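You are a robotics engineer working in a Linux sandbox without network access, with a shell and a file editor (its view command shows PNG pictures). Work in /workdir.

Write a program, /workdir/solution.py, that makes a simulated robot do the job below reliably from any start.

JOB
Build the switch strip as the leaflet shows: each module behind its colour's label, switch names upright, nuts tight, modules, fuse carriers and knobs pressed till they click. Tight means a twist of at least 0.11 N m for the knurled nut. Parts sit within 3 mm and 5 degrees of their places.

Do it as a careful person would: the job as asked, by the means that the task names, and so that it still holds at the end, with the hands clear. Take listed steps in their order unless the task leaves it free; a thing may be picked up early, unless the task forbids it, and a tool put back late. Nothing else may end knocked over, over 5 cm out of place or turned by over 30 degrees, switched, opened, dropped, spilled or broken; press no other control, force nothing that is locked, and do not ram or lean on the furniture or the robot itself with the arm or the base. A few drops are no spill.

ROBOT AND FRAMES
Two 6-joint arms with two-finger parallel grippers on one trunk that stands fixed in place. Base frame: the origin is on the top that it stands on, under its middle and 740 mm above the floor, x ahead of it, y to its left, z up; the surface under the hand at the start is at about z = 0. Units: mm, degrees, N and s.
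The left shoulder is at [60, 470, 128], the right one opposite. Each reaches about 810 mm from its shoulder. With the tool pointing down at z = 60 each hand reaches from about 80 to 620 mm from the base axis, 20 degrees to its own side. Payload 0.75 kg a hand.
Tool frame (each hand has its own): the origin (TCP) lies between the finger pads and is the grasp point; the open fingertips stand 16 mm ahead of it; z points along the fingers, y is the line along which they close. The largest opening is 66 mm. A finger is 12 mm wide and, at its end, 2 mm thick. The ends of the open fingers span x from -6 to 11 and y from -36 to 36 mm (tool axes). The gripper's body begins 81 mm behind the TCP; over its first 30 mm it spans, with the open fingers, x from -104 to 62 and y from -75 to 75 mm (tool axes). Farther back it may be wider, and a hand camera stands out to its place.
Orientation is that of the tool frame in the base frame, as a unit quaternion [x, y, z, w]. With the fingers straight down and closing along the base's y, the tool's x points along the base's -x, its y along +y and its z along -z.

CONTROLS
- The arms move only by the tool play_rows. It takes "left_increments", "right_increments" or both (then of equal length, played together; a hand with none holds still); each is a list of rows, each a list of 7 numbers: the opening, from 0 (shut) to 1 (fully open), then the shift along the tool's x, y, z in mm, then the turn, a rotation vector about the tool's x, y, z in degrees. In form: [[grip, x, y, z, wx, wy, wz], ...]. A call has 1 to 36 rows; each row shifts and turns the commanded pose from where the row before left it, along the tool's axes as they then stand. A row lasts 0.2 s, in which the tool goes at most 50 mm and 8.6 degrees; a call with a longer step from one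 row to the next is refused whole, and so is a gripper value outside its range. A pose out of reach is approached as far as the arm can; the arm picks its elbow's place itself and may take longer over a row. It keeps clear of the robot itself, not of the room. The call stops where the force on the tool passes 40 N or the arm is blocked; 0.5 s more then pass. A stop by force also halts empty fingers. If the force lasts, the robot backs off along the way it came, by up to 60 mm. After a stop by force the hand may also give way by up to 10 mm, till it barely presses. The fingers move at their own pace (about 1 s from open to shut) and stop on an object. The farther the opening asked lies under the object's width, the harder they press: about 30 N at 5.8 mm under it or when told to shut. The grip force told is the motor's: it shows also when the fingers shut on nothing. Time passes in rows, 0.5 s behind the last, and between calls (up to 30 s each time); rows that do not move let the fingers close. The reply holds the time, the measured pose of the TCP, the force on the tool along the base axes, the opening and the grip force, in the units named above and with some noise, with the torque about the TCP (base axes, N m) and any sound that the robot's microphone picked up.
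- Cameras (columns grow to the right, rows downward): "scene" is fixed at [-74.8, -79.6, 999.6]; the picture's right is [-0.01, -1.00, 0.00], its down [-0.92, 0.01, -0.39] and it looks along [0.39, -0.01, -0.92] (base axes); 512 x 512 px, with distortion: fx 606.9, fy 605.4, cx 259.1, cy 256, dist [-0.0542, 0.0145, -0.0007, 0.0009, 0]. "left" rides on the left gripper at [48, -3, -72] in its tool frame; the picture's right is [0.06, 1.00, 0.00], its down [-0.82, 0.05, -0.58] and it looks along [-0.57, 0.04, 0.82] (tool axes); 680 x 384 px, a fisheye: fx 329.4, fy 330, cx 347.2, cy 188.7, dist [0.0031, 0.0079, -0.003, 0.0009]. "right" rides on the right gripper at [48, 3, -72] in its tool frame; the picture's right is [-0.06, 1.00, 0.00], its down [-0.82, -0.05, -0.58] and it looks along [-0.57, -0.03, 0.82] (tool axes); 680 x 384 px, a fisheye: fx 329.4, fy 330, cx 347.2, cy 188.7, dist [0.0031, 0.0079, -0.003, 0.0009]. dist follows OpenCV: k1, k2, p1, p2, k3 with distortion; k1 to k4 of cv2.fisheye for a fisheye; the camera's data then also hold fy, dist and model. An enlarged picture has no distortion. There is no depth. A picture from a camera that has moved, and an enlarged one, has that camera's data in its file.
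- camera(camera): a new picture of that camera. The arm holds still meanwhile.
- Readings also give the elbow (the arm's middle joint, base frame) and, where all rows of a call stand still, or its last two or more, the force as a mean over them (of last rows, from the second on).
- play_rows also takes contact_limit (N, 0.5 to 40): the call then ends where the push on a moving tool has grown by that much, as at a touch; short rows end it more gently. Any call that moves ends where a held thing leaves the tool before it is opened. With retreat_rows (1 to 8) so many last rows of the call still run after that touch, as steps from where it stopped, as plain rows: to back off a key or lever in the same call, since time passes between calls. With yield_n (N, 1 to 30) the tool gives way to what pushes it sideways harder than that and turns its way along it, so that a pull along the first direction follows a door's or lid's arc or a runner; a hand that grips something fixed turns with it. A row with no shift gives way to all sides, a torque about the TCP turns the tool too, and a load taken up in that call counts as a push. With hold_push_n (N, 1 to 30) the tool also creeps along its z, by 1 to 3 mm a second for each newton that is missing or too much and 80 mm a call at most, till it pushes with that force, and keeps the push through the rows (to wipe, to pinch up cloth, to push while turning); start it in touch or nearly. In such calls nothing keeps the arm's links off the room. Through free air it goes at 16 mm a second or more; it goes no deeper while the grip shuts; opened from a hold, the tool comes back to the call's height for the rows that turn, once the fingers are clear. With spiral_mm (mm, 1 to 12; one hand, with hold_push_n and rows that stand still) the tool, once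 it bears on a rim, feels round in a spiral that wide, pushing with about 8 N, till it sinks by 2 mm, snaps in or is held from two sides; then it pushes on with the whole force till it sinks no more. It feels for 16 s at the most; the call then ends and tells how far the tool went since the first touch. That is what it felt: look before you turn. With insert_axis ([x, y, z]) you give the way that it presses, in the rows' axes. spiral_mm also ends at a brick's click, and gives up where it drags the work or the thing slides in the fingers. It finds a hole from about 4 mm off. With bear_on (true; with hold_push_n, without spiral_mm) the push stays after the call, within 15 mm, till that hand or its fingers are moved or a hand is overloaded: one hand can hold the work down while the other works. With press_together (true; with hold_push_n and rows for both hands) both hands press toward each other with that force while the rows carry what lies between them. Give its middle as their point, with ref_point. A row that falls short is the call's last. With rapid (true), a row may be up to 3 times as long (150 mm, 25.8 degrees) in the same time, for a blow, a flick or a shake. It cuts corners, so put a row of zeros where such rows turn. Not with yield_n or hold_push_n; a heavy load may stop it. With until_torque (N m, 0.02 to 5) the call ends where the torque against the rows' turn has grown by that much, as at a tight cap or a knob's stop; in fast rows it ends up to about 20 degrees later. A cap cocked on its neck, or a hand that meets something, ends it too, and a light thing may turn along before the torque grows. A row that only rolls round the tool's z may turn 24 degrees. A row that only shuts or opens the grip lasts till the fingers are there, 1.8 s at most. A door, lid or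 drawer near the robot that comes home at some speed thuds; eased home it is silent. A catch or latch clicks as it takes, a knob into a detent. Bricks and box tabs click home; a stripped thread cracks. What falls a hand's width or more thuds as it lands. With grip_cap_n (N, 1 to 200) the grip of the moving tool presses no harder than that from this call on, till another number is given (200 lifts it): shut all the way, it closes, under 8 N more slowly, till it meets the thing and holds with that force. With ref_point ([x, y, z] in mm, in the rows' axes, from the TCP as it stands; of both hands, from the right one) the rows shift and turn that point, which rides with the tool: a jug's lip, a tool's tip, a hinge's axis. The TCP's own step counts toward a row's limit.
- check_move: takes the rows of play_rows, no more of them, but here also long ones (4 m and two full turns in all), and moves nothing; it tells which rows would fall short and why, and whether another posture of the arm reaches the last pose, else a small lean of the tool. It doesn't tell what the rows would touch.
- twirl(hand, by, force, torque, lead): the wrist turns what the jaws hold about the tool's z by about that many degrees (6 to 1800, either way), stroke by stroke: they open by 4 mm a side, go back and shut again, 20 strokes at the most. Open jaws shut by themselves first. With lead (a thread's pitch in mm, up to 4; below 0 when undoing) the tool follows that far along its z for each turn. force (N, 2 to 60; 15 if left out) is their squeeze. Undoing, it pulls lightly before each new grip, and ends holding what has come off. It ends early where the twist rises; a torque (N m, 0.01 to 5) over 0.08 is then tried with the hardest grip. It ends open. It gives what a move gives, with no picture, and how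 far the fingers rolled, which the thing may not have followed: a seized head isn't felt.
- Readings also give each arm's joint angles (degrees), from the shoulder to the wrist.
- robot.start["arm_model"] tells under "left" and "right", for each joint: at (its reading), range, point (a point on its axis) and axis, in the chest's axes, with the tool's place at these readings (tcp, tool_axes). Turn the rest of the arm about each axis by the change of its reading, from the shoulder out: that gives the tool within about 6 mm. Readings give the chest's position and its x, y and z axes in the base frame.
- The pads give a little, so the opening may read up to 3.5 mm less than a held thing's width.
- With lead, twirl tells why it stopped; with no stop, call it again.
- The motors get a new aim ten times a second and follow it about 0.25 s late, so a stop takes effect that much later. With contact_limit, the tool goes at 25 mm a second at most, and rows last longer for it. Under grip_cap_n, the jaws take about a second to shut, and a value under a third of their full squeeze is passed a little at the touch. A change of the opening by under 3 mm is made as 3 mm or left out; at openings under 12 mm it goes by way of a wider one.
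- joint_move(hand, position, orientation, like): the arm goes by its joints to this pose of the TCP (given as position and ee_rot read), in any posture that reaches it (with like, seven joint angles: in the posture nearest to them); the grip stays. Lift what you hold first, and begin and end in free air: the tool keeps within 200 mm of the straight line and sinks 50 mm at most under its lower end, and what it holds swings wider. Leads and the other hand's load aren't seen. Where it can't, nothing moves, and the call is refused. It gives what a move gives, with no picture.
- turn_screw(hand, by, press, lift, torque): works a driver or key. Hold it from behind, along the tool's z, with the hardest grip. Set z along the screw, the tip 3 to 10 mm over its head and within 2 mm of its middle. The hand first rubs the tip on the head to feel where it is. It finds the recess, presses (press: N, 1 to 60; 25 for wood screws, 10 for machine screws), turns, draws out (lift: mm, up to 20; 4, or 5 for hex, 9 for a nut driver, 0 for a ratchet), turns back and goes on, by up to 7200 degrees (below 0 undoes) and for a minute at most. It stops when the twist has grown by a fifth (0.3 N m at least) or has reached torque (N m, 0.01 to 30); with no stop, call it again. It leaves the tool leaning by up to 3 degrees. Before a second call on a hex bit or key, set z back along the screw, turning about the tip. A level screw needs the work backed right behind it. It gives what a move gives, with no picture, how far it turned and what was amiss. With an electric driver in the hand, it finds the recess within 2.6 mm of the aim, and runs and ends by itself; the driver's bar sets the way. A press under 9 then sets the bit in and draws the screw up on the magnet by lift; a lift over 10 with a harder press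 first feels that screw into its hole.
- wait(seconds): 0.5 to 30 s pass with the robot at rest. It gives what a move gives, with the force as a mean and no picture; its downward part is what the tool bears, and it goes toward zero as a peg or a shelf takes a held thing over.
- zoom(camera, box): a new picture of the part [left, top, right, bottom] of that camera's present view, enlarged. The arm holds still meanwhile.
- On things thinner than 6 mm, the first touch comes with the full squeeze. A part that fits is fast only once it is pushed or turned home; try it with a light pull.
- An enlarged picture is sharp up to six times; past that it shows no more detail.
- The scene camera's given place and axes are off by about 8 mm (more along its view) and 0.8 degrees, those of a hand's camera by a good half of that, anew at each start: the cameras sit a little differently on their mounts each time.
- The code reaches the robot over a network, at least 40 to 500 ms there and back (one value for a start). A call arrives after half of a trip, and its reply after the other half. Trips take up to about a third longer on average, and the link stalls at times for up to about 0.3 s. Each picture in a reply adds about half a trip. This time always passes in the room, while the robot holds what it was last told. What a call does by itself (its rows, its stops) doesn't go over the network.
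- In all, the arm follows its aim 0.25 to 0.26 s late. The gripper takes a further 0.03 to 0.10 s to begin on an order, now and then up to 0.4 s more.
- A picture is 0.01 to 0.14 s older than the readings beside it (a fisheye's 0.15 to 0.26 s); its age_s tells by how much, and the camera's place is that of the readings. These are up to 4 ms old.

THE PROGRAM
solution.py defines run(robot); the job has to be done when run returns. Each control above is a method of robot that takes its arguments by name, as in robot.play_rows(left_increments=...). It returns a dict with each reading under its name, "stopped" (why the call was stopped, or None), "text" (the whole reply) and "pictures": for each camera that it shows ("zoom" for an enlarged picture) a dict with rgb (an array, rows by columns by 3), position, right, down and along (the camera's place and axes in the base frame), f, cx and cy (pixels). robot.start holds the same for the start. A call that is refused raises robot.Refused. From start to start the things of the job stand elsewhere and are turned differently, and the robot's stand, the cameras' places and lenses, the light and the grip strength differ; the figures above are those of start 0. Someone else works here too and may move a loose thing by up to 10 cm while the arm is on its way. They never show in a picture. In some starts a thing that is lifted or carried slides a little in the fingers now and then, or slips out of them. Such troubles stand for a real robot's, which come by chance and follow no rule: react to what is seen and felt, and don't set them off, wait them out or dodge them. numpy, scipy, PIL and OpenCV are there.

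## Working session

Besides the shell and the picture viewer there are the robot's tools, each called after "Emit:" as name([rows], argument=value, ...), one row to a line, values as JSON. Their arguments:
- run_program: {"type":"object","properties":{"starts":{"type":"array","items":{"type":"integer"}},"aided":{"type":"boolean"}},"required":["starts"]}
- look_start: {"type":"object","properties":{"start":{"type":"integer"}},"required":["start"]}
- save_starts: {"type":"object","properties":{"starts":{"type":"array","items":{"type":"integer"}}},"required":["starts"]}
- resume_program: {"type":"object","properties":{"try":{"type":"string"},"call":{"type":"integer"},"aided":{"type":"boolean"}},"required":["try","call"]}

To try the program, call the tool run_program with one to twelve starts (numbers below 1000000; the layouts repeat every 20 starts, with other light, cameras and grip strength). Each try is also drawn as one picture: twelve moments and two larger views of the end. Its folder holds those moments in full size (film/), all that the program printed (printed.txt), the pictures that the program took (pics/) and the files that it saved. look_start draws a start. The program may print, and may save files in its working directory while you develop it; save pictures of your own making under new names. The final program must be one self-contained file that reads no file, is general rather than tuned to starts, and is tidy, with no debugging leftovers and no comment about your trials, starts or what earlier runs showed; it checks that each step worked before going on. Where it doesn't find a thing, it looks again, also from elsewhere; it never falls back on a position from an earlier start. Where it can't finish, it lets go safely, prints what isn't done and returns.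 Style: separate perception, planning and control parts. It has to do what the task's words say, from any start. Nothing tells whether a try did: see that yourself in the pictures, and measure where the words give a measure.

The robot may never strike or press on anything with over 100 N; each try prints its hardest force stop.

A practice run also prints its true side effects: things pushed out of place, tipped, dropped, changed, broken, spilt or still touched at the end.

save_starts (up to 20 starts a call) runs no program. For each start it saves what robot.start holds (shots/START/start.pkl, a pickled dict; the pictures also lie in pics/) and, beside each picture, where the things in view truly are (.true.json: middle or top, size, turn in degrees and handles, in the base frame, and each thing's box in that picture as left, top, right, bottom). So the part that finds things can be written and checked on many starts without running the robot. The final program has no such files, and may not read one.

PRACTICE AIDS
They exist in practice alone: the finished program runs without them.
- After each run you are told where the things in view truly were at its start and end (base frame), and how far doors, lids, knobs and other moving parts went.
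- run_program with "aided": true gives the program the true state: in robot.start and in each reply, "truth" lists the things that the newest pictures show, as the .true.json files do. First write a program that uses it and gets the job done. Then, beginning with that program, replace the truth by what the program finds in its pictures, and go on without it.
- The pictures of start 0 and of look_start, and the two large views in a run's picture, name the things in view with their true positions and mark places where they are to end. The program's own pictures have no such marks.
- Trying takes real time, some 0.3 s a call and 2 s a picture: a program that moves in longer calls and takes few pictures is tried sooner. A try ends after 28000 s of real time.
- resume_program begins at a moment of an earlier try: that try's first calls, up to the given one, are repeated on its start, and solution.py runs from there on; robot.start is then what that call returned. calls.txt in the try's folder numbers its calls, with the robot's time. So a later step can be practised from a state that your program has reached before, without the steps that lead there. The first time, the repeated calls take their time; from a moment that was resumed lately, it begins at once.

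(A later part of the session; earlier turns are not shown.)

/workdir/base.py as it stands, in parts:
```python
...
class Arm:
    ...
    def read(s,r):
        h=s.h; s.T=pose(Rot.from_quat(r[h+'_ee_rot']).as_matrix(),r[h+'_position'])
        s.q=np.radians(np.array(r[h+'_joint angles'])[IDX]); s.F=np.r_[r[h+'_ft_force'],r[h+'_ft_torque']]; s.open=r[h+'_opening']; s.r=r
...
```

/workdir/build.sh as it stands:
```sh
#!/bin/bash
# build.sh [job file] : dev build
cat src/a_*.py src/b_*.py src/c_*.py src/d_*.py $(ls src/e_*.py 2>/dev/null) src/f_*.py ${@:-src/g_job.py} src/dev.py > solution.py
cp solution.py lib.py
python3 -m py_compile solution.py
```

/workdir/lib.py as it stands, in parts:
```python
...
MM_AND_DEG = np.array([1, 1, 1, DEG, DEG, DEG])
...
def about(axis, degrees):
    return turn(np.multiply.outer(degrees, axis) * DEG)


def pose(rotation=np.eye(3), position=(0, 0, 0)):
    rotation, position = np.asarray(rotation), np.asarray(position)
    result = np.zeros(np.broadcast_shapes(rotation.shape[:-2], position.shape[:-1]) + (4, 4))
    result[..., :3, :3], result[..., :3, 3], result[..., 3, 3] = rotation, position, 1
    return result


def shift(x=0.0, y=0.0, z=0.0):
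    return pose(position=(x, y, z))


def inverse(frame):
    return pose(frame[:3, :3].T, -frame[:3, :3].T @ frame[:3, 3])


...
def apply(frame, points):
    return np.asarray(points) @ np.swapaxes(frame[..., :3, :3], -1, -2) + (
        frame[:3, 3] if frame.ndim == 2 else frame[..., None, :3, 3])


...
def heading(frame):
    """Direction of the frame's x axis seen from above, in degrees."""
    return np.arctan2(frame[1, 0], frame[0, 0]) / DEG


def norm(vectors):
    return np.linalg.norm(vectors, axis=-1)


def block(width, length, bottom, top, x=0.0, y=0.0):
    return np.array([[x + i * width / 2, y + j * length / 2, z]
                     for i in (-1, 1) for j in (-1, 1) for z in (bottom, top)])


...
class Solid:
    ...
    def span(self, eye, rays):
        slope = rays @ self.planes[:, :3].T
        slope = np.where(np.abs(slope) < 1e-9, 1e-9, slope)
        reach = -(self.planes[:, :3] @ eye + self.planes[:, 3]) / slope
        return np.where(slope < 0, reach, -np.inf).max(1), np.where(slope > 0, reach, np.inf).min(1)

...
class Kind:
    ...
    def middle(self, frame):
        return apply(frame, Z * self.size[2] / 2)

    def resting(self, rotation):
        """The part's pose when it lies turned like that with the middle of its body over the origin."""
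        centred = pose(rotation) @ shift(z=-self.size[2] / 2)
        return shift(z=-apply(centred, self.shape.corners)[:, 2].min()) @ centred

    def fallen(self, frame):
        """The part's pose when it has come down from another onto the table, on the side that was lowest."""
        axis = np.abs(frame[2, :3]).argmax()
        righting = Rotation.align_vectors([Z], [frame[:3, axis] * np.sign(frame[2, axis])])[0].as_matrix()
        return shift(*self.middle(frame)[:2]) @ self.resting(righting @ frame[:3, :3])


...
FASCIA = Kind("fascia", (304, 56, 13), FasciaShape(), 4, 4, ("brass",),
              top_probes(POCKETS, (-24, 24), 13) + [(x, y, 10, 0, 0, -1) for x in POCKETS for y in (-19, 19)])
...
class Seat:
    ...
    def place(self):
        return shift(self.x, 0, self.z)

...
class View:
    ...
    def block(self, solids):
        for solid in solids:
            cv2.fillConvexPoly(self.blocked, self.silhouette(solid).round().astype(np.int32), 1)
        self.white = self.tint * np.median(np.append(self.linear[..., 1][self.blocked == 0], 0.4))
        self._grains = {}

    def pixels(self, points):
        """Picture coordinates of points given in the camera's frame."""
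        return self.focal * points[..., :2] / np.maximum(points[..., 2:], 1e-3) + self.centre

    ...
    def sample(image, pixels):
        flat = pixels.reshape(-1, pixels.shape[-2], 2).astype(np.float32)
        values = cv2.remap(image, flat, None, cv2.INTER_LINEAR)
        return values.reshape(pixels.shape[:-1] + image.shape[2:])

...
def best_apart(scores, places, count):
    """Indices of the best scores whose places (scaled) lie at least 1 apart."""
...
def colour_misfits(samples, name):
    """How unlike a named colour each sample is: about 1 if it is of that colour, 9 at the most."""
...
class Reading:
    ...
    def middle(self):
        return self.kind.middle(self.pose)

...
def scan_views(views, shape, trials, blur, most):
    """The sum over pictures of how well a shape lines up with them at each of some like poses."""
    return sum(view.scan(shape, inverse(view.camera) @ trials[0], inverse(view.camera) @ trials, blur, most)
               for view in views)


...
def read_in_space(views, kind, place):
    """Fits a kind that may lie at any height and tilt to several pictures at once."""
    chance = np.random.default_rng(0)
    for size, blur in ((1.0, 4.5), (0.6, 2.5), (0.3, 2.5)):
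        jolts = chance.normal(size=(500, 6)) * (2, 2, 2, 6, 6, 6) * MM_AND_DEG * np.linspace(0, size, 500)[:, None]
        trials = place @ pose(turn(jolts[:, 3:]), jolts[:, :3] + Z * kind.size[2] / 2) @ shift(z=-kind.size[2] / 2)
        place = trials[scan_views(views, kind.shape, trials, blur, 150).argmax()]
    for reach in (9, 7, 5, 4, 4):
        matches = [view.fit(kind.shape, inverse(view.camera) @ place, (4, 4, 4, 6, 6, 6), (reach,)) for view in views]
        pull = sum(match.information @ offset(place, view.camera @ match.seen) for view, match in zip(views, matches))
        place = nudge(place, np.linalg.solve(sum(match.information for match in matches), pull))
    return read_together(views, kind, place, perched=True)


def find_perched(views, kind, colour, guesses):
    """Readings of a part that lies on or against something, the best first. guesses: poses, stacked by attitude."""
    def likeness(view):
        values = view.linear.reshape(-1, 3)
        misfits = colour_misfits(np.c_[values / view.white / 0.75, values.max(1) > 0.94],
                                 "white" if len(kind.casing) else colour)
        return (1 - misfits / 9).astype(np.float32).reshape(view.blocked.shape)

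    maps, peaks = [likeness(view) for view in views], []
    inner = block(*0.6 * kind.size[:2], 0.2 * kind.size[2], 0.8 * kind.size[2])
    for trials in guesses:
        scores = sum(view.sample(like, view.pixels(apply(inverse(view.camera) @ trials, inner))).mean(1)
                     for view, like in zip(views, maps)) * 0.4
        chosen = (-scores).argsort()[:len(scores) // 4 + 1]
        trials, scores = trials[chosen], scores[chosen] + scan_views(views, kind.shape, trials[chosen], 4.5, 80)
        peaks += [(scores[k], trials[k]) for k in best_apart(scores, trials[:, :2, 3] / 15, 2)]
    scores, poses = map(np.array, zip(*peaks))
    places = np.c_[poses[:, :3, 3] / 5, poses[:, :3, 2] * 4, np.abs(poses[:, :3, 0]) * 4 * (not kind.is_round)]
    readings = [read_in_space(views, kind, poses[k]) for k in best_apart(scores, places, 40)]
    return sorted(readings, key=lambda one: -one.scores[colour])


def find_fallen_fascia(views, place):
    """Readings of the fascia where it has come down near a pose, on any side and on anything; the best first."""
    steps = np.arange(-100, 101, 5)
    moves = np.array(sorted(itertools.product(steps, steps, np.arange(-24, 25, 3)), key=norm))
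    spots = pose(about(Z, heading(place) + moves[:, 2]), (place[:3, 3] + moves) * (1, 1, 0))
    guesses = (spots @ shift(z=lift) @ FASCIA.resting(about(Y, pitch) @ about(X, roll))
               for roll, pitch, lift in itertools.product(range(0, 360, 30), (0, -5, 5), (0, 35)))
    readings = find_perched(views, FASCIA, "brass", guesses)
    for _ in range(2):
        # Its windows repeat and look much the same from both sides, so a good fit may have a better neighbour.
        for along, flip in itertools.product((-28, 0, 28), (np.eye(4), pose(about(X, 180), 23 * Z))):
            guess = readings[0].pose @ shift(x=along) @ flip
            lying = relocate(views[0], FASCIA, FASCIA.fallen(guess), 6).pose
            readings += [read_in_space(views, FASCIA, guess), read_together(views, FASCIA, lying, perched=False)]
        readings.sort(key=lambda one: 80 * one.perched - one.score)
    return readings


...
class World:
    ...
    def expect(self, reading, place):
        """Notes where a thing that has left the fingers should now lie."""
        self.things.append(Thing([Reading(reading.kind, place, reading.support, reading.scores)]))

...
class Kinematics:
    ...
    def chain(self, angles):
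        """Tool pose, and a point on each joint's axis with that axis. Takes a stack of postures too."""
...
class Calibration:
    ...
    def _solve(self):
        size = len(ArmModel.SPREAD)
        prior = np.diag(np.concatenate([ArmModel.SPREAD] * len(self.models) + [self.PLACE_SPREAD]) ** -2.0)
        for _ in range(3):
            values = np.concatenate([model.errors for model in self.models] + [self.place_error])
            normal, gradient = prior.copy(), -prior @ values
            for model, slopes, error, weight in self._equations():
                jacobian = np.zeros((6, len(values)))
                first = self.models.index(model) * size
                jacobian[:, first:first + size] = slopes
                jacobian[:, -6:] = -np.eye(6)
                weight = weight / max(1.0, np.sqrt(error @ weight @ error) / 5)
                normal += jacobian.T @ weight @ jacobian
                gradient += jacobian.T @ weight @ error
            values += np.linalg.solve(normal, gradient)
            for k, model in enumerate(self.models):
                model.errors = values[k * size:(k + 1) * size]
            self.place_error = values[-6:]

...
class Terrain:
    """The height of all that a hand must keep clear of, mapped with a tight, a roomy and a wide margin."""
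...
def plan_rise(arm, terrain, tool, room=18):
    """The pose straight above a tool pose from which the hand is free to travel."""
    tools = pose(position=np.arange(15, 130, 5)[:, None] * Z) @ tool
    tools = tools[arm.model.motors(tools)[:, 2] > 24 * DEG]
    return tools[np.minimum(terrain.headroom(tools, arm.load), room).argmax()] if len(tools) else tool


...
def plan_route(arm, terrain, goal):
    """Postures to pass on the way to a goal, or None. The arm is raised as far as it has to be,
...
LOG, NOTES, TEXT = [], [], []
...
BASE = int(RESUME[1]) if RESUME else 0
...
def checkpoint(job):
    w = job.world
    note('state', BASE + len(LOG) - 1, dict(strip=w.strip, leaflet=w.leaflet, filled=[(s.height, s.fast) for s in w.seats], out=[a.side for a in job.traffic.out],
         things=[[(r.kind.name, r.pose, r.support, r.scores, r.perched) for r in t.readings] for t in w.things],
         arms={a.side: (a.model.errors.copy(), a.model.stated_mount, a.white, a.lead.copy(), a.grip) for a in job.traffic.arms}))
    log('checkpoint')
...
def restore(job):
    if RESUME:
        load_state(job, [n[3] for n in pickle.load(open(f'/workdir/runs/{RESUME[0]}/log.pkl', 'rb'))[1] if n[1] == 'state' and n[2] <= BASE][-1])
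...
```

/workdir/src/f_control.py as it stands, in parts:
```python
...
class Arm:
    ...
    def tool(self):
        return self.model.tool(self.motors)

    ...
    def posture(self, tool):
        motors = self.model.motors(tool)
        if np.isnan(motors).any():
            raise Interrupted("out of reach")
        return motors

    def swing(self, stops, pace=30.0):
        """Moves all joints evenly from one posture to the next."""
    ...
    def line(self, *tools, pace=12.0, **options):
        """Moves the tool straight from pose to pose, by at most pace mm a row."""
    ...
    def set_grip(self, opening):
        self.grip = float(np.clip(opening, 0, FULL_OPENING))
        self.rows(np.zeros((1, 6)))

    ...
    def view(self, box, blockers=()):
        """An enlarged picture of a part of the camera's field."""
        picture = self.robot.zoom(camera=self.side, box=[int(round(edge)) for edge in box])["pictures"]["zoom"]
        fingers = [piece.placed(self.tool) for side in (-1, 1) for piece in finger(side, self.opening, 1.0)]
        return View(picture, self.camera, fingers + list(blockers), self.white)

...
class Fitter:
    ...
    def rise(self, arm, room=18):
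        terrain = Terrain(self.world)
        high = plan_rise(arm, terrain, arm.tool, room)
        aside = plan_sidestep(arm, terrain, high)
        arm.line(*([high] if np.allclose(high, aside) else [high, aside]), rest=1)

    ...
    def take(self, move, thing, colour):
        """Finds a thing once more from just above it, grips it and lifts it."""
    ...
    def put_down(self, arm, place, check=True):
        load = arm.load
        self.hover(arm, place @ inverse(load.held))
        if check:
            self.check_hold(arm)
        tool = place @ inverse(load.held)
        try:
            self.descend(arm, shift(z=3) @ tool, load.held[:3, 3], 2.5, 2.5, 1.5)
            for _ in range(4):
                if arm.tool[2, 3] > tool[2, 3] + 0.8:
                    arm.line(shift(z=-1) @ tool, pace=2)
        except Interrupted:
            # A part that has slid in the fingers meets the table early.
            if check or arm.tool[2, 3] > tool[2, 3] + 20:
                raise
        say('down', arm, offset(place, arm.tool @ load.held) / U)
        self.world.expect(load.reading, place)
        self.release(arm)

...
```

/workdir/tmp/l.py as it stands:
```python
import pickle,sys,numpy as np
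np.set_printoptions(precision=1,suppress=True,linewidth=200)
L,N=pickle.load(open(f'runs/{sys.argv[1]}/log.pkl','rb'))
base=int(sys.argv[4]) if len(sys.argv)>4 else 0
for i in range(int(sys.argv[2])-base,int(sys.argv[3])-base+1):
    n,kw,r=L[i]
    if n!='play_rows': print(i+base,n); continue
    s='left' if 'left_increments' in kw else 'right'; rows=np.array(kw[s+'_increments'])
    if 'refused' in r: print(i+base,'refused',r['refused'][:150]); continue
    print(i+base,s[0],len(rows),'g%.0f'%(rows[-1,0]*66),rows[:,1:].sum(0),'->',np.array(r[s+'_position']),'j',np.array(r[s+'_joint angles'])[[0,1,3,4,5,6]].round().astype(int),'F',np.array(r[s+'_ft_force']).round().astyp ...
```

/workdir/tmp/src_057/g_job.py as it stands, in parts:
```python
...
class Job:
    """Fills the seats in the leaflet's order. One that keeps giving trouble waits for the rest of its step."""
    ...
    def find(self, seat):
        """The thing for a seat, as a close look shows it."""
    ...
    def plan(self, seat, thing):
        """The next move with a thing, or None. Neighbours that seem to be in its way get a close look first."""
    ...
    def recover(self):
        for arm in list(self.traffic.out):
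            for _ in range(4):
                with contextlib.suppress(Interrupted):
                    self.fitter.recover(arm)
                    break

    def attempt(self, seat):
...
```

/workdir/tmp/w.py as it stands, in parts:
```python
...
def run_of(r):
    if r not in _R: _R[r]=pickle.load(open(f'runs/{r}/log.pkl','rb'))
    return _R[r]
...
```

```bash
cd /workdir && cat > tmp/j_fdrop2.py <<'EOF'


def run(robot):
    """drops the fascia part of the way to its seat and goes on"""
    job = Job(robot); restore(job); w = job.world
    share, extra, more = map(float, open('/workdir/tmp/fdrop.txt').read().split())
    seat = job.steps[3][0]
    while True:
        try:
            thing = job.find(seat); move = job.plan(seat, thing); arm = move.arm; thing.checked = False
            job.fitter.take(move, thing, seat.colour)
            if not move.is_final:
                job.fitter.put_down(arm, move.target); continue
            job.fitting[seat] = move
            goal = arm.posture(plan_rise(arm, Terrain(w), move.target @ inverse(arm.load.held)))
            route = [arm.motors] + plan_route(arm, Terrain(w), goal)
            path = np.vstack([np.linspace(a, b, 30) for a, b in zip(route, route[1:])])
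            mids = np.array([FASCIA.middle(t @ arm.load.held) for t in arm.model.tool(path)])
            k = np.argmin(np.abs(mids[:, 0] - move.target[0, 3] - share))
            arm.swing([*route[1:k // 30 + 1], path[k]], 22)
            if extra or more: arm.line(shift(more, extra) @ arm.tool)
            break
        except Interrupted as e:
            print('harness', e); job.recover()
    print('at', FASCIA.middle(arm.tool @ arm.load.held))
    load, arm.load = arm.load, None
    arm.set_grip(66)
    w.expect(load.reading, FASCIA.fallen(arm.tool @ load.held))
    job.fitter.rise(arm)
    checkpoint(job)
    print('dropped at call', BASE + len(LOG) - 1)
    n = len(LOG)
    for _ in range(5):
        if not seat.fast:
            checkpoint(job); job.attempt(seat)
    print(next(t for l in LOG[n:] if l[0] == 'zoom' for t in l[2].get('truth', []) if 'fascia' in t['name']))
    print('fast', seat.fast)
EOF
echo "3 0 0" > tmp/fdrop.txt && ./build.sh src/g_job.py tmp/j_fdrop2.py
```

```text
(no output)
```

Emit:
resume_program(try="053_start220", call=522, aided=true)

```text
start 220: the program ran to its end; ended at 1653 s after 89 calls; force stops 0; side effects: none; picture: runs/060_start220/film.png
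truly, at the start (base frame, mm): brass fascia middle [446.0, -132.0, 7.0], turned -89.0 degrees; red switch module middle [432.0, -339.0, 20.0], turned -100.0 degrees; yellow switch module middle [363.0, 101.0, 20.0], turned -115.0 degrees; blue switch module middle [139.0, 102.0, 20.0], turned -93.0 degrees; green switch module middle [254.0, 78.0, 20.0], turned -85.0 degrees; white pilot lamp middle [327.0, -411.0, 12.0], turned 113.0 degrees; orange fuse holder middle [284.0, 201.0, 12.0], turned 50.0 degrees; brown fuse holder middle [206.0, -229.0, 12.0], turned -44.0 degrees; black dimmer module middle [138.0, -285.0, 30.0], turned -119.0 degrees; teal dimmer module middle [415.0, 177.0, 12.0], turned -7.0 degrees; orange fuse carrier middle [311.0, -299.0, 14.0], turned -55.0 degrees; brown fuse carrier middle [298.0, -228.0, 14.0], turned -125.0 degrees; knurled nut middle [287.0, -6.0, 5.0], turned -113.0 degrees; knurled nut middle [293.0, -75.0, 5.0], turned -108.0 degrees; dimmer knob middle [292.0, -156.0, 9.0], turned -111.0 degrees; dimmer knob middle [231.0, 2.0, 9.0], turned -82.0 degrees
truly, at the end (base frame, mm): brass fascia middle [350.0, -101.0, 37.0], turned -90.0 degrees; red switch module middle [350.0, -16.0, 28.0], turned -90.0 degrees; yellow switch module middle [350.0, -44.0, 28.0], turned -90.0 degrees; blue switch module middle [350.0, -156.0, 28.0], turned -91.0 degrees; green switch module middle [350.0, -184.0, 28.0], turned -90.0 degrees; white pilot lamp middle [350.0, -100.0, 28.0], turned 90.0 degrees; orange fuse holder middle [350.0, -72.0, 26.0], turned -90.0 degrees; brown fuse holder middle [350.0, -128.0, 26.0], turned -90.0 degrees; black dimmer module middle [350.0, 30.0, 38.0], turned -90.0 degrees; teal dimmer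 module middle [350.0, -230.0, 38.0], turned -90.0 degrees; orange fuse carrier middle [311.0, -299.0, 14.0], turned -55.0 degrees; brown fuse carrier middle [298.0, -228.0, 14.0], turned -125.0 degrees; knurled nut middle [287.0, -6.0, 5.0], turned -113.0 degrees; knurled nut middle [293.0, -75.0, 5.0], turned -108.0 degrees; dimmer knob middle [292.0, -156.0, 9.0], turned -111.0 degrees; dimmer knob middle [231.0, 2.0, 9.0], turned -82.0 degrees
at [ 352.8 -106.   125.3]
dropped at call 538
{'name': 'brass fascia', 'centre': [430.0, -100.0, 7.0], 'size': [304.0, 56.0, 13.0], 'yaw': -88.0, 'tilt': 180, 'foot_top_z': [0.0, 13.0]}
fast True
cpu 46
```

```bash
cd /workdir && cut -c1-200 runs/060_start220/text.txt
```

```text
 526 relocate 0.91 [-0.1  0.3 -0.1 -0.1 -0.2 -0.1] {'brass': 551}
 534 shut r [-0.6  0.5  1.1  0.  -0.2  0.3] F [-5.2 -4.2  0.6] op 55.7  
 538 checkpoint
 538 checkpoint
 540 seated 0.52 8.6 [-0.  -0.3 -1.5  1.  -0.1 -0.4]
 545 adopt 0.66 [ 427.2 -105.7    6.6] [-0. -0. -1.] {'brass': np.float64(736.216689140956)} False
 545 == brass fascia at +0 mm stage 9.8 r [ 427.2 -105.7    6.6] [ 410.  -376.5   28. ] pitch 30 F [ 5.4 12.3  3. ] op 65.7  
 548 relocate 0.77 [-0.  -0.6 -0.3 -0.4 -0.   0.1] {'brass': 626}
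 555 shut r [ 1.9  0.2  1.3  0.   0.2 -0. ] F [-4.  -4.8  2.1] op 36.1  
 559 held 0.67 [ 0.3  0.9  0.2 -0.5 -0.4  0.1]
 562 down r [-0.9 -0.5  0.8 -0.2 -0.2 -0.3] F [-3.7  0.1  5.7] op 36.1  
 571 adopt 0.83 [ 409.5 -370.7   28. ] [-0.  1.  0.] {'brass': np.float64(652.432070967547)} False
 571 == brass fascia at +0 mm stage 3.9 r [ 409.5 -370.7   28. ] [ 409.5 -377.2    0. ] pitch 52 F [-7.7 -5.3 -3.4] op 65.9  
 573 relocate 0.72 [-2.1 -0.8  0.4  0.2 -0.1  0.1] {'brass': 152}
 579 shut r [-0.3  0.1  0.3  0.   0.1  0.3] F [-1.9 -0.7  2.3] op 36.3  
 583 held 0.84 [ 0.2 -4.8 -0.9 -1.5 -0.3  0.1]
 585 down r [-0.4 -0.6  0.8 -0.3  0.1 -0. ] F [ 0.8 -0.7  1.6] op 36.3  
 591 == brass fascia at +0 mm fit 0.0 r [ 408.1 -377.9    6.6] [ 347.4 -104.8   30. ] pitch 0 F [ 0.4  0.6 -4.9] op 65.9  
 593 relocate 0.90 [ 1.  -0.  -0.1  0.  -0.1 -0. ] {'brass': 518}
 598 shut r [-1.1  0.2  0.1  0.2  0.1 -0.4] F [-7.  -1.   0.2] op 55.7  
 601 held 0.86 [-1.3  0.   0.   0.9 -0.1 -0.4]
 603 lined r [ 0.6 -0.1 30.9 -0.3 -0.3  0. ] F [0.9 0.6 2.2] op 55.7  
 604 touch r [ 0.1 -0.1  8.7 -0.3 -0.4 -0. ] F [1.2 0.5 1.9] op 55.7  
 605 felt r [ 0.1 -0.4  0.   0.3  1.2 -0.6] F [1.6 1.3 4.9] op 55.7   the right tool went since the first touch: [-0.7, -1.1, -0.8]
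 611 seated 0.90 1.2 [ 0.7 -0.7  1.5 -0.4 -0.3 -0.3]
```

```bash
cd /workdir && sed -i 's/share, extra, more = /share, extra, more, dz = /; s/if extra or more: arm.line(shift(more, extra) @ arm.tool)/if extra or more or dz: arm.line(shift(more, extra, dz) @ arm.tool)/' tmp/j_fdrop2.py && echo "3 12 0 -35" > tmp/fdrop.txt && ./build.sh src/g_job.py tmp/j_fdrop2.py
```

```text
(no output)
```

Emit:
resume_program(try="053_start220", call=522, aided=true)

```text
start 220: the program ran to its end; ended at 6185 s after 930 calls; force stops 0; side effects: none; picture: runs/061_start220/film.png
truly, at the start (base frame, mm): brass fascia middle [446.0, -132.0, 7.0], turned -89.0 degrees; red switch module middle [432.0, -339.0, 20.0], turned -100.0 degrees; yellow switch module middle [363.0, 101.0, 20.0], turned -115.0 degrees; blue switch module middle [139.0, 102.0, 20.0], turned -93.0 degrees; green switch module middle [254.0, 78.0, 20.0], turned -85.0 degrees; white pilot lamp middle [327.0, -411.0, 12.0], turned 113.0 degrees; orange fuse holder middle [284.0, 201.0, 12.0], turned 50.0 degrees; brown fuse holder middle [206.0, -229.0, 12.0], turned -44.0 degrees; black dimmer module middle [138.0, -285.0, 30.0], turned -119.0 degrees; teal dimmer module middle [415.0, 177.0, 12.0], turned -7.0 degrees; orange fuse carrier middle [311.0, -299.0, 14.0], turned -55.0 degrees; brown fuse carrier middle [298.0, -228.0, 14.0], turned -125.0 degrees; knurled nut middle [287.0, -6.0, 5.0], turned -113.0 degrees; knurled nut middle [293.0, -75.0, 5.0], turned -108.0 degrees; dimmer knob middle [292.0, -156.0, 9.0], turned -111.0 degrees; dimmer knob middle [231.0, 2.0, 9.0], turned -82.0 degrees
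truly, at the end (base frame, mm): brass fascia middle [333.0, -87.0, 50.0], turned -91.0 degrees; red switch module middle [350.0, -16.0, 28.0], turned -90.0 degrees; yellow switch module middle [350.0, -44.0, 28.0], turned -90.0 degrees; blue switch module middle [350.0, -156.0, 28.0], turned -91.0 degrees; green switch module middle [350.0, -184.0, 28.0], turned -90.0 degrees; white pilot lamp middle [350.0, -100.0, 28.0], turned 90.0 degrees; orange fuse holder middle [350.0, -72.0, 26.0], turned -90.0 degrees; brown fuse holder middle [350.0, -128.0, 26.0], turned -90.0 degrees; black dimmer module middle [350.0, 30.0, 38.0], turned -90.0 degrees; teal dimmer module middle [350.0, -230.0, 38.0], turned -90.0 degrees; orange fuse carrier middle [311.0, -299.0, 14.0], turned -55.0 degrees; brown fuse carrier middle [298.0, -228.0, 14.0], turned -125.0 degrees; knurled nut middle [287.0, -6.0, 5.0], turned -113.0 degrees; knurled nut middle [293.0, -75.0, 5.0], turned -108.0 degrees; dimmer knob middle [292.0, -156.0, 9.0], turned -111.0 degrees; dimmer knob middle [231.0, 2.0, 9.0], turned -82.0 degrees
at [349.8 -94.2  85.4]
dropped at call 538
brass fascia at +0 mm: it is nowhere to be seen
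brass fascia at +0 mm: it is nowhere to be seen
brass fascia at +0 mm: it is nowhere to be seen
brass fascia at +0 mm: it is nowhere to be seen
brass fascia at +0 mm: it is nowhere to be seen
{'name': 'brass fascia', 'centre': [333.0, -87.0, 50.0], 'size': [304.0, 56.0, 13.0], 'yaw': -91.0, 'tilt': 45, 'foot_top_z': [24.0, 76.0]}
fast False
cpu 3094
```

```bash
cd /workdir && cut -c1-200 runs/061_start220/text.txt
```

```text
 526 relocate 0.91 [-0.1  0.4 -0.1 -0.  -0.2 -0.2] {'brass': 545}
 533 shut r [ 1.4 -0.4  0.3  0.2  0.1  0.2] F [ 0.6 -0.4  3.1] op 55.7  
 538 checkpoint
 538 checkpoint
 540 seated 0.40 8.6 [ 0.1 -1.2 -1.4  0.7  0.5  0.1]
 545 search brass fascia at +0 mm
 565 adopt 0.96 [330.5 -91.6  51.4] [0.  0.7 0.7] {'brass': np.float64(617.9821155416968)} True
 724 !!!! brass fascia at +0 mm it is nowhere to be seen
 725 checkpoint
 728 seated 0.40 8.6 [ 0.2 -1.3 -1.8  0.8  0.4  0.2]
 728 search brass fascia at +0 mm
 748 adopt 0.96 [330.7 -91.8  51.6] [0.  0.7 0.7] {'brass': np.float64(617.2079001348391)} True
 907 !!!! brass fascia at +0 mm it is nowhere to be seen
 908 checkpoint
 911 seated 0.39 8.6 [-0.1 -1.1 -1.6  0.9  1.   0.2]
 911 search brass fascia at +0 mm
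 931 adopt 0.95 [330.9 -91.5  51.3] [0.  0.7 0.7] {'brass': np.float64(616.9095698310035)} True
1090 !!!! brass fascia at +0 mm it is nowhere to be seen
1091 checkpoint
1094 seated 0.35 8.6 [-0.1 -0.2 -1.3  0.3  0.7 -0.7]
1094 search brass fascia at +0 mm
1114 adopt 0.95 [331.3 -91.7  48.3] [0.  0.7 0.7] {'brass': np.float64(624.2893542096775)} True
1273 !!!! brass fascia at +0 mm it is nowhere to be seen
1274 checkpoint
1277 seated 0.40 8.6 [ 0.2 -1.2 -1.8  1.   0.7  0.2]
1277 search brass fascia at +0 mm
1451 !!!! brass fascia at +0 mm it is nowhere to be seen
```

```bash
cd /workdir && python3 tmp/l.py 061_start220 539 572 522 2>&1 | cut -c1-120 | grep -n zoom | tr '\n' ' '; cat > tmp/f4.py <<'EOF'
import sys,time; sys.path.insert(0,'/workdir')
from tmp.f3 import *
r='061_start220'
true=pose(position=(330.6,-91.7,51.4))@pose(about(Z,-92)@about(X,45))@shift(z=-6.5)
def top(xs,n=4):
    u=[]
    for x in xs:
        if all(norm(x.middle-y.middle)>2 or x.pose[:3,2]@y.pose[:3,2]<0.99 for y in u): u.append(x)
    print('\n'.join('%s %s %.2f s%.0f %s'%(x.middle,att(x.pose),x.support,x.score,'P'*x.perched) for x in u[:n]))
if __name__=='__main__':
  for ks,at in(((543,545),(350,-94)),((568,570),(330,-92))):
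    vs=[vw(r,k) for k in ks]
    t=time.time(); top(find_fallen_fascia(vs,pose(about(Z,-91),(*at,0)))); print(time.time()-t)
    x=read_in_space(vs,FASCIA,true); print('  space',x.middle,att(x.pose),x.support,x.score)
  cv2.imwrite('tmp/side.png',np.vstack([np.hstack([cv2.resize(vw(r,k).image[:,:,::-1].astype(np.uint8),(600,384)) for k in ks]) for ks in((543,545),(563,565))]))
EOF
python3 tmp/f4.py
```

```text
2:540 zoom 4:542 zoom 5:543 zoom 7:545 zoom 9:547 zoom 10:548 zoom 12:550 zoom 14:552 zoom 15:553 zoom 17:555 zoom 19:557 zoom 20:558 zoom 22:560 zoom 24:562 zoom 25:563 zoom 27:565 zoom 29:567 zoom 30:568 zoom 32:570 zoom 34:572 zoom [366.1 -31.2  80.7] z[-1.   0.  -0.1] 0.49 s115 P
[365.8 -51.4  80.5] z[-1.   0.  -0.1] 0.49 s107 P
[366.3 -22.6  80.8] z[-1.   0.  -0.1] 0.48 s104 P
[366.3 -19.5  80.7] z[-1.   0.  -0.1] 0.48 s101 P
16.131380796432495
  space [330.6 -91.6  50.3] z[-0.7  0.   0.7] 0.8804250000968232 560.9841366060972
[363.9 -66.3  34. ] z[-1.  0. -0.] 0.56 s240 P
[364.  -70.3  27.7] z[-1.  0. -0.] 0.50 s160 
[363.3 -96.3  27.8] z[-1.  0. -0.] 0.50 s139 
[364.  -67.5  27.7] z[-1.  0. -0.] 0.48 s129 
18.52157473564148
  space [330.8 -91.6  50.3] z[-0.7  0.   0.7] 0.8490695423441497 526.1303357109591
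```

View /workdir/tmp/side.png

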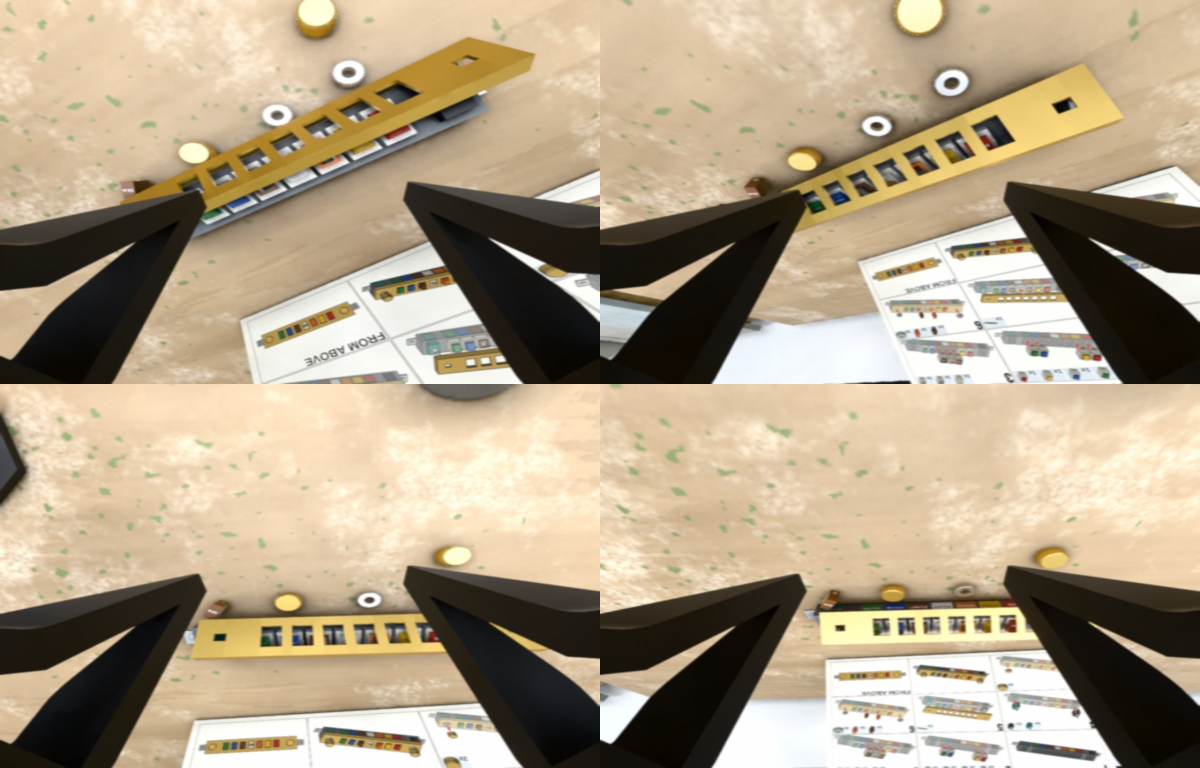

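```bash
cd /workdir && nproc && python3 - <<'EOF'
import sys; sys.path.insert(0,'/workdir')
from tmp.ed import *
sub(P,'''    chance = np.random.default_rng(0)
    for size, blur in ((1.0, 4.5), (0.6, 2.5), (0.3, 2.5)):
        jolts = chance.normal(size=(500, 6)) * (2, 2, 2, 6, 6, 6) * MM_AND_DEG * np.linspace(0, size, 500)[:, None]
''','''    chance, spread = np.random.default_rng(0), (3, 3, 4, 6, 1.5, 1.2) if kind is FASCIA else (2, 2, 2, 6, 6, 6)
    for size, blur in ((1.0, 4.5), (0.6, 2.5), (0.3, 2.5)):
        jolts = chance.normal(size=(500, 6)) * spread * MM_AND_DEG * np.linspace(0, size, 500)[:, None]
''')
span(P,"    steps = np.arange(-100, 101, 5)\n    moves = np.array(sorted(","    for _ in range(2):\n        # Its windows",'''    moves = np.array(sorted(itertools.product(range(-28, 29, 7), range(-100, 101, 5), range(-24, 25, 3)), key=norm))
    level = pose(about(Z, heading(place)), FASCIA.middle(place) * (1, 1, 0))
    spots = level @ pose(about(Z, moves[:, 2]), moves * (1, 1, 0))
    guesses = (spots @ shift(z=lift) @ FASCIA.resting(about(Y, pitch) @ about(X, roll))
               for roll, pitch, lift in itertools.product(range(0, 360, 15), (0, -5, 5), (0, 12, 24, 36)))
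    readings = find_perched(views, FASCIA, "brass", itertools.chain([place[None]], guesses))
''')
sub(P,"    for _ in range(2):\n        # Its windows","    for _ in range(3):\n        # Its windows")
EOF
./build.sh; cat > tmp/f5.py <<'EOF'
import sys,time; sys.path.insert(0,'/workdir')
from tmp.f3 import *
from multiprocessing import Pool
def idx(r):
    L,N=run_of(r); return [522+n[0] for n in N if n[1]=='fview'],[n[2] for n in N if n[1]=='fview'][0][:2]
cases=[]
for r in('054','055','056','057'):
    k,s=idx(r+'_start220'); cases+=[(r,(k[0],k[1]),s,-91)]
cases+=[('058',(541,543),(392,-113),-91),('058',(564,566),(490,-370),4),('058',(597,599),(438,-377),0),('060',(543,545),(352,-106),-91),('060',(569,571),(410,-370),0),
 ('061',(543,545),(350,-94),-91),('061',(568,570),(330,-92),-91),('061',(563,565),(210,-140),-91),('061',(548,550),(350,-94),-91),('061',(553,555),(350,-140),-91),('061',(558,560),(350,0),-91)]
def one(a):
    r,ks,at,yaw=a; vs=[vw(r+'_start220',k) for k in ks]; t=time.time()
    xs=find_fallen_fascia(vs,pose(about(Z,yaw),(*at,0))); u=[]
    for x in xs:
        if all(norm(x.middle-y.middle)>3 or x.pose[:3,2]@y.pose[:3,2]<0.98 for y in u): u.append(x)
    return '%s %s %.0fs '%(r,ks,time.time()-t)+' | '.join('%s %s %.2f s%.0f %s'%(x.middle,att(x.pose),x.support,x.score,'P'*x.perched) for x in u[:2])
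with Pool(2) as p: print('\n'.join(p.map(one,cases,1)))
EOF
timeout 560 python3 tmp/f5.py
```

```text
2
054 (537, 539) 16s [ 452.4 -113.2    6.5] z[ 0.  0. -1.] 0.68 s702  | [ 453.8 -141.2    6.6] z[ 0.  0. -1.] 0.61 s466 
055 (537, 539) 16s [ 442.6 -105.3    6.6] z[ 0.  0. -1.] 0.67 s654  | [ 445.5 -133.2    6.7] z[ 0.  0. -1.] 0.60 s445 
056 (538, 540) 19s [ 356.2 -104.9   52. ] z[ 0.  -0.1  1. ] 0.93 s669 P | [ 353.6 -132.5   49.8] z[ 0.  -0.1  1. ] 0.83 s522 P
057 (537, 539) 18s [ 469.3 -117.1    6.5] z[ 0.  0. -1.] 0.67 s643  | [ 467.3 -117.5   10. ] z[ 0.1  0.  -1. ] 0.66 s614 P
058 (541, 543) 19s [ 453.3 -111.     6.7] z[ 0.  0. -1.] 0.66 s703  | [ 454.4 -139.     6.7] z[ 0.  0. -1.] 0.57 s398 
058 (564, 566) 18s [ 488.7 -370.3    7. ] z[-0.  0. -1.] 0.77 s1194  | [ 488.7 -370.6   11.2] z[ 0.1  0.1 -1. ] 0.66 s841 P
058 (597, 599) 18s [ 437.2 -376.    27.9] z[ 0. -1. -0.] 0.71 s586  | [ 436.8 -376.3   28.9] z[-0.  1.  0.] 0.70 s536 P
060 (543, 545) 19s [ 427.2 -105.7    6.6] z[ 0.  0. -1.] 0.66 s737  | [ 427.7 -105.9   -3.8] z[-0.1  0.   1. ] 0.73 s403 P
060 (569, 571) 18s [ 409.5 -370.7   28. ] z[-0.  1.  0.] 0.83 s653  | [ 430.6 -370.6   28.1] z[-0.  1.  0.] 0.68 s429 
061 (543, 545) 18s [ 362.7 -108.3   32.7] z[ 0.9 -0.   0.5] 0.60 s288 P | [ 363.  -102.3   32.5] z[-0.9  0.  -0.5] 0.59 s279 P
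061 (568, 570) 19s [363.8 -71.   34. ] z[-1.  0. -0.] 0.57 s254 P | [333.9 -92.   43.5] z[-0.5  0.   0.9] 0.62 s246 P
061 (563, 565) 19s [330.5 -91.6  51.4] z[-0.7  0.   0.7] 0.96 s618 P | [ 329.6 -119.6   51.9] z[-0.7  0.   0.7] 0.83 s508 P
061 (548, 550) 18s [ 362.  -131.8   33.4] z[-0.9  0.  -0.5] 0.64 s308 P | [ 361.6 -159.7   33. ] z[-0.9  0.  -0.5] 0.65 s294 P
061 (553, 555) 18s [361.9 -74.1  34. ] z[-1.  0.  0.] 0.59 s270 P | [362.7 -47.2  33.7] z[-1.  0.  0.] 0.59 s270 P
061 (558, 560) 19s [368.1  -4.5  27.7] z[-1.   0.  -0.1] 0.41 s19 P | [369.2 -26.7  27.9] z[-1.  0. -0.] 0.34 s-75 
```

```bash
cd /workdir && cat > tmp/f6.py <<'EOF'
import sys,time; sys.path.insert(0,'/workdir')
from tmp.f4 import *
vs=[vw(r,k) for k in(543,545)]; kind=FASCIA; colour='brass'; place=pose(about(Z,-91),(350,-94,0))
def likeness(view):
    values = view.linear.reshape(-1, 3)
    misfits = colour_misfits(np.c_[values / view.white / 0.75, values.max(1) > 0.94],colour)
    return (1 - misfits / 9).astype(np.float32).reshape(view.blocked.shape)
maps=[likeness(v) for v in vs]; print(vs[0].size)
cv2.imwrite('tmp/side.png',cv2.resize(np.hstack(maps)*255,None,fx=.7,fy=.7))
inner = block(*0.6 * kind.size[:2], 0.2 * kind.size[2], 0.8 * kind.size[2])
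def sc(trials):
    c=sum(view.sample(like, view.pixels(apply(inverse(view.camera) @ trials, inner))).mean(1) for view, like in zip(vs, maps)) * 0.4
    return c,scan_views(vs,kind.shape,trials,4.5,80)
print('true',sc(read_in_space(vs,FASCIA,true).pose[None]))
moves = np.array(sorted(itertools.product(range(-28, 29, 7), range(-100, 101, 5), range(-24, 25, 3)), key=norm))
spots = place @ pose(about(Z, moves[:, 2]), moves * (1, 1, 0))
for roll in range(0,360,15):
    o=[]
    for lift in(0,12,24,36):
        t=spots@shift(z=lift)@FASCIA.resting(about(X,roll)); c,e=sc(t); k=(c+e).argmax(); o.append('%.2f+%.2f %s'%(c[k],e[k],FASCIA.middle(t[k]).round()))
    print(roll,' | '.join(o))
EOF
python3 tmp/f6.py
```

```text
[680 680]
true (array([0.2], dtype=float32), array([0.5], dtype=float32))
0 0.39+0.19 [285. -79.   6.] | 0.44+0.16 [280. -72.  18.] | 0.33+0.31 [335. -66.  30.] | 0.30+0.28 [335. -87.  42.]
15 0.45+0.15 [280. -65.  14.] | 0.32+0.28 [340. -87.  26.] | 0.33+0.41 [335. -66.  38.] | 0.32+0.35 [330. -66.  50.]
30 0.41+0.17 [ 400. -102.   20.] | 0.33+0.28 [335. -87.  32.] | 0.30+0.44 [335. -66.  44.] | 0.32+0.27 [330. -66.  56.]
45 0.36+0.18 [ 400. -102.   24.] | 0.30+0.31 [340. -73.  36.] | 0.26+0.40 [330. -66.  48.] | 0.38+0.22 [395. -67.  60.]
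60 0.30+0.29 [350. -73.  27.] | 0.46+0.08 [285. -65.  39.] | 0.38+0.19 [ 395. -123.   51.] | 0.37+0.20 [390. -67.  63.]
75 0.37+0.23 [355. -66.  29.] | 0.48+0.11 [320. -65.  41.] | 0.46+0.11 [320. -65.  53.] | 0.36+0.18 [385. -67.  65.]
90 0.38+0.40 [360. -80.  28.] | 0.37+0.37 [360. -80.  40.] | 0.34+0.36 [360. -73.  52.] | 0.31+0.36 [ 365. -115.   64.]
105 0.34+0.45 [365. -80.  29.] | 0.32+0.43 [365. -80.  41.] | 0.31+0.39 [ 370. -122.   53.] | 0.27+0.43 [370. -66.  65.]
120 0.31+0.53 [370. -80.  27.] | 0.36+0.47 [360. -73.  39.] | 0.34+0.39 [355. -80.  51.] | 0.24+0.47 [ 360. -108.   63.]
135 0.32+0.30 [375. -73.  24.] | 0.31+0.37 [370. -80.  36.] | 0.37+0.31 [445. -68.  48.] | 0.36+0.34 [435. -67.  60.]
150 0.43+0.15 [280. -65.  20.] | 0.42+0.19 [280. -65.  32.] | 0.38+0.22 [440. -89.  44.] | 0.30+0.28 [445. -68.  56.]
165 0.37+0.24 [400. -95.  14.] | 0.43+0.18 [280. -65.  26.] | 0.33+0.27 [340. -73.  38.] | 0.33+0.29 [335. -66.  50.]
180 0.46+0.13 [276. -65.   7.] | 0.44+0.19 [280. -72.  19.] | 0.36+0.27 [340. -87.  30.] | 0.33+0.34 [340. -73.  42.]
195 0.45+0.15 [280. -65.  14.] | 0.36+0.25 [405. -88.  26.] | 0.34+0.31 [335. -87.  38.] | 0.32+0.36 [330. -66.  50.]
210 0.41+0.19 [ 400. -102.   20.] | 0.36+0.24 [405. -74.  32.] | 0.32+0.33 [335. -73.  44.] | 0.30+0.32 [325. -66.  56.]
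225 0.37+0.21 [395. -95.  24.] | 0.38+0.21 [405. -88.  36.] | 0.38+0.23 [400. -74.  48.] | 0.38+0.24 [395. -67.  60.]
240 0.37+0.21 [ 395. -102.   27.] | 0.38+0.20 [400. -74.  39.] | 0.38+0.22 [ 395. -123.   51.] | 0.37+0.24 [390. -67.  63.]
255 0.37+0.30 [385. -67.  29.] | 0.32+0.35 [380. -74.  41.] | 0.31+0.36 [ 380. -109.   53.] | 0.36+0.30 [385. -67.  65.]
270 0.37+0.35 [360. -73.  28.] | 0.37+0.37 [360. -66.  40.] | 0.33+0.38 [360. -66.  52.] | 0.28+0.46 [365. -66.  64.]
285 0.26+0.41 [375. -87.  29.] | 0.24+0.41 [370. -66.  41.] | 0.31+0.29 [ 360. -101.   53.] | 0.39+0.23 [300. -65.  65.]
300 0.31+0.41 [370. -80.  27.] | 0.36+0.41 [360. -80.  39.] | 0.34+0.39 [355. -80.  51.] | 0.36+0.30 [440. -68.  63.]
315 0.40+0.24 [450. -96.  24.] | 0.35+0.31 [450. -82.  36.] | 0.37+0.35 [445. -68.  48.] | 0.36+0.38 [435. -67.  60.]
330 0.40+0.21 [450. -96.  20.] | 0.38+0.26 [450. -89.  32.] | 0.32+0.33 [450. -75.  44.] | 0.35+0.25 [435. -74.  56.]
345 0.44+0.14 [280. -72.  14.] | 0.45+0.14 [275. -72.  26.] | 0.46+0.12 [276. -65.  38.] | 0.31+0.27 [335. -66.  50.][ WARN:0@1.006] global loadsave.cpp:1063 imwrite_ Unsupported depth image for selected encoder is fallbacked to CV_8U.
```

View /workdir/tmp/side.png

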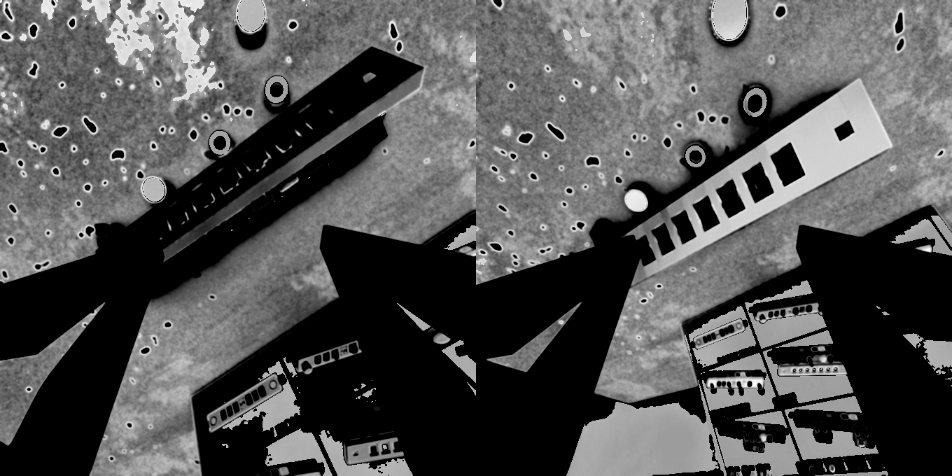

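```bash
cd /workdir && python3 - <<'EOF'
import sys; sys.path.insert(0,'/workdir')
from tmp.ed import *
span(P,"def find_perched(views","    for _ in range(3):\n        # Its windows",'''def read_likeliest(views, kind, scored):
    """Readings that start from the most promising poses in some stacks of trials, each given with its scores."""
    peaks = [(scores[k], trials[k]) for trials, scores in scored for k in best_apart(scores, trials[:, :2, 3] / 15, 2)]
    scores, poses = map(np.array, zip(*peaks))
    places = np.c_[poses[:, :3, 3] / 5, poses[:, :3, 2] * 4, np.abs(poses[:, :3, 0]) * 4 * (not kind.is_round)]
    return [read_in_space(views, kind, poses[k]) for k in best_apart(scores, places, 40)]


def find_perched(views, kind, colour, guesses):
    """Readings of a part that lies on or against something, the best first. guesses: poses, stacked by attitude."""
    def likeness(view):
        values = view.linear.reshape(-1, 3)
        misfits = colour_misfits(np.c_[values / view.white / 0.75, values.max(1) > 0.94],
                                 "white" if len(kind.casing) else colour)
        return (1 - misfits / 9).astype(np.float32).reshape(view.blocked.shape)

    def scored(trials):
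        scores = sum(view.sample(like, view.pixels(apply(inverse(view.camera) @ trials, inner))).mean(1)
                     for view, like in zip(views, maps)) * 0.4
        chosen = (-scores).argsort()[:len(scores) // 4 + 1]
        return trials[chosen], scores[chosen] + scan_views(views, kind.shape, trials[chosen], 4.5, 80)

    maps, inner = [likeness(view) for view in views], block(*0.6 * kind.size[:2], *kind.size[2] * np.array([0.2, 0.8]))
    return sorted(read_likeliest(views, kind, map(scored, guesses)), key=lambda one: -one.scores[colour])


def find_fallen_fascia(views, place):
    """Readings of the fascia where it has come down near a pose, on any side and on anything; the best first."""
    def scored(trials):
        # Any long edge bears out its sides; what counts is how much better one shift along it does than the others.
        scores = scan_views(views, FASCIA.shape, trials, 4.5, 80).reshape(len(alongs), -1)
        return trials, (scores - 0.6 * scores.mean(0)).ravel()

    alongs, asides, yaws = (sorted(range(-end, end + 1, step), key=abs) for end, step in ((12, 4), (100, 5), (24, 3)))
    moves = np.array(list(itertools.product(alongs, asides, yaws)))
    level = pose(about(Z, heading(place)), FASCIA.middle(place) * (1, 1, 0))
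    spots = level @ pose(about(Z, moves[:, 2]), moves * (1, 1, 0))
    guesses = (spots @ shift(z=lift) @ FASCIA.resting(about(Y, pitch) @ about(X, roll))
               for roll, pitch, lift in itertools.product(range(0, 360, 15), (0, -5, 5), (0, 12, 24, 36)))
    readings = read_likeliest(views, FASCIA, map(scored, guesses)) + [read_in_space(views, FASCIA, place)]
    readings.sort(key=lambda one: -one.score)
''')
sub(P,"    for _ in range(3):\n        # Its windows","    for _ in range(4):\n        # Its windows")
EOF
./build.sh; timeout 570 python3 tmp/f5.py
```

```text
054 (537, 539) 29s [ 452.4 -113.2    6.5] z[ 0.  0. -1.] 0.68 s702  | [ 453.8 -141.2    6.6] z[ 0.  0. -1.] 0.61 s466 
055 (537, 539) 29s [ 442.6 -105.3    6.6] z[ 0.  0. -1.] 0.67 s656  | [ 445.5 -133.2    6.7] z[ 0.  0. -1.] 0.60 s447 
056 (538, 540) 31s [ 356.2 -104.9   52. ] z[ 0.  -0.1  1. ] 0.93 s669 P | [ 353.6 -132.5   49.8] z[ 0.  -0.1  1. ] 0.83 s522 P
057 (537, 539) 31s [ 469.3 -117.1    6.5] z[ 0.  0. -1.] 0.67 s641  | [ 467.2 -117.5   10.3] z[ 0.1  0.  -1. ] 0.66 s617 P
058 (541, 543) 30s [ 453.3 -111.     6.7] z[ 0.  0. -1.] 0.66 s703  | [ 454.4 -139.     6.7] z[ 0.  0. -1.] 0.57 s397 
058 (564, 566) 31s [ 488.7 -370.3    7. ] z[-0.  0. -1.] 0.77 s1194  | [ 488.9 -370.4   10.4] z[-0.  0. -1.] 0.74 s1094 P
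058 (597, 599) 28s [ 437.1 -376.    27.9] z[ 0. -1. -0.] 0.71 s587  | [ 436.7 -376.3   28.9] z[-0.  1.  0.] 0.70 s537 P
060 (543, 545) 29s [ 427.2 -105.7    6.6] z[ 0.  0. -1.] 0.66 s737  | [ 427.7 -105.9   -3.8] z[-0.1  0.   1. ] 0.73 s404 P
060 (569, 571) 28s [ 409.5 -370.7   28. ] z[-0.  1.  0.] 0.83 s653  | [ 430.6 -370.6   28.1] z[-0.  1.  0.] 0.68 s429 
061 (543, 545) 29s [330.6 -91.6  50.3] z[-0.7  0.   0.7] 0.88 s561 P | [ 329.8 -119.4   50.6] z[-0.7  0.   0.7] 0.79 s394 P
061 (568, 570) 29s [330.8 -91.6  50.3] z[-0.7  0.   0.7] 0.85 s526 P | [ 330.1 -119.4   50.6] z[-0.7  0.   0.7] 0.76 s365 P
061 (563, 565) 29s [ 299.1 -132.2   33.4] z[ 0.9 -0.   0.3] 0.64 s223 P | [ 298.2 -159.5   34. ] z[ 0.9 -0.   0.3] 0.63 s186 P
061 (548, 550) 29s [330.6 -91.7  50.5] z[-0.7  0.   0.7] 0.87 s549 P | [ 329.8 -119.6   50.8] z[-0.7  0.   0.7] 0.79 s388 P
061 (553, 555) 29s [330.9 -91.5  50.8] z[-0.7  0.   0.7] 0.90 s655 P | [331.6 -63.6  50.8] z[-0.7  0.   0.7] 0.77 s456 P
061 (558, 560) 30s [ 488.9 -109.5   31.1] z[-0.7 -0.  -0.7] 0.60 s316 P | [ 487.6 -115.8   27.4] z[0.8 0.  0.5] 0.61 s315 P
```

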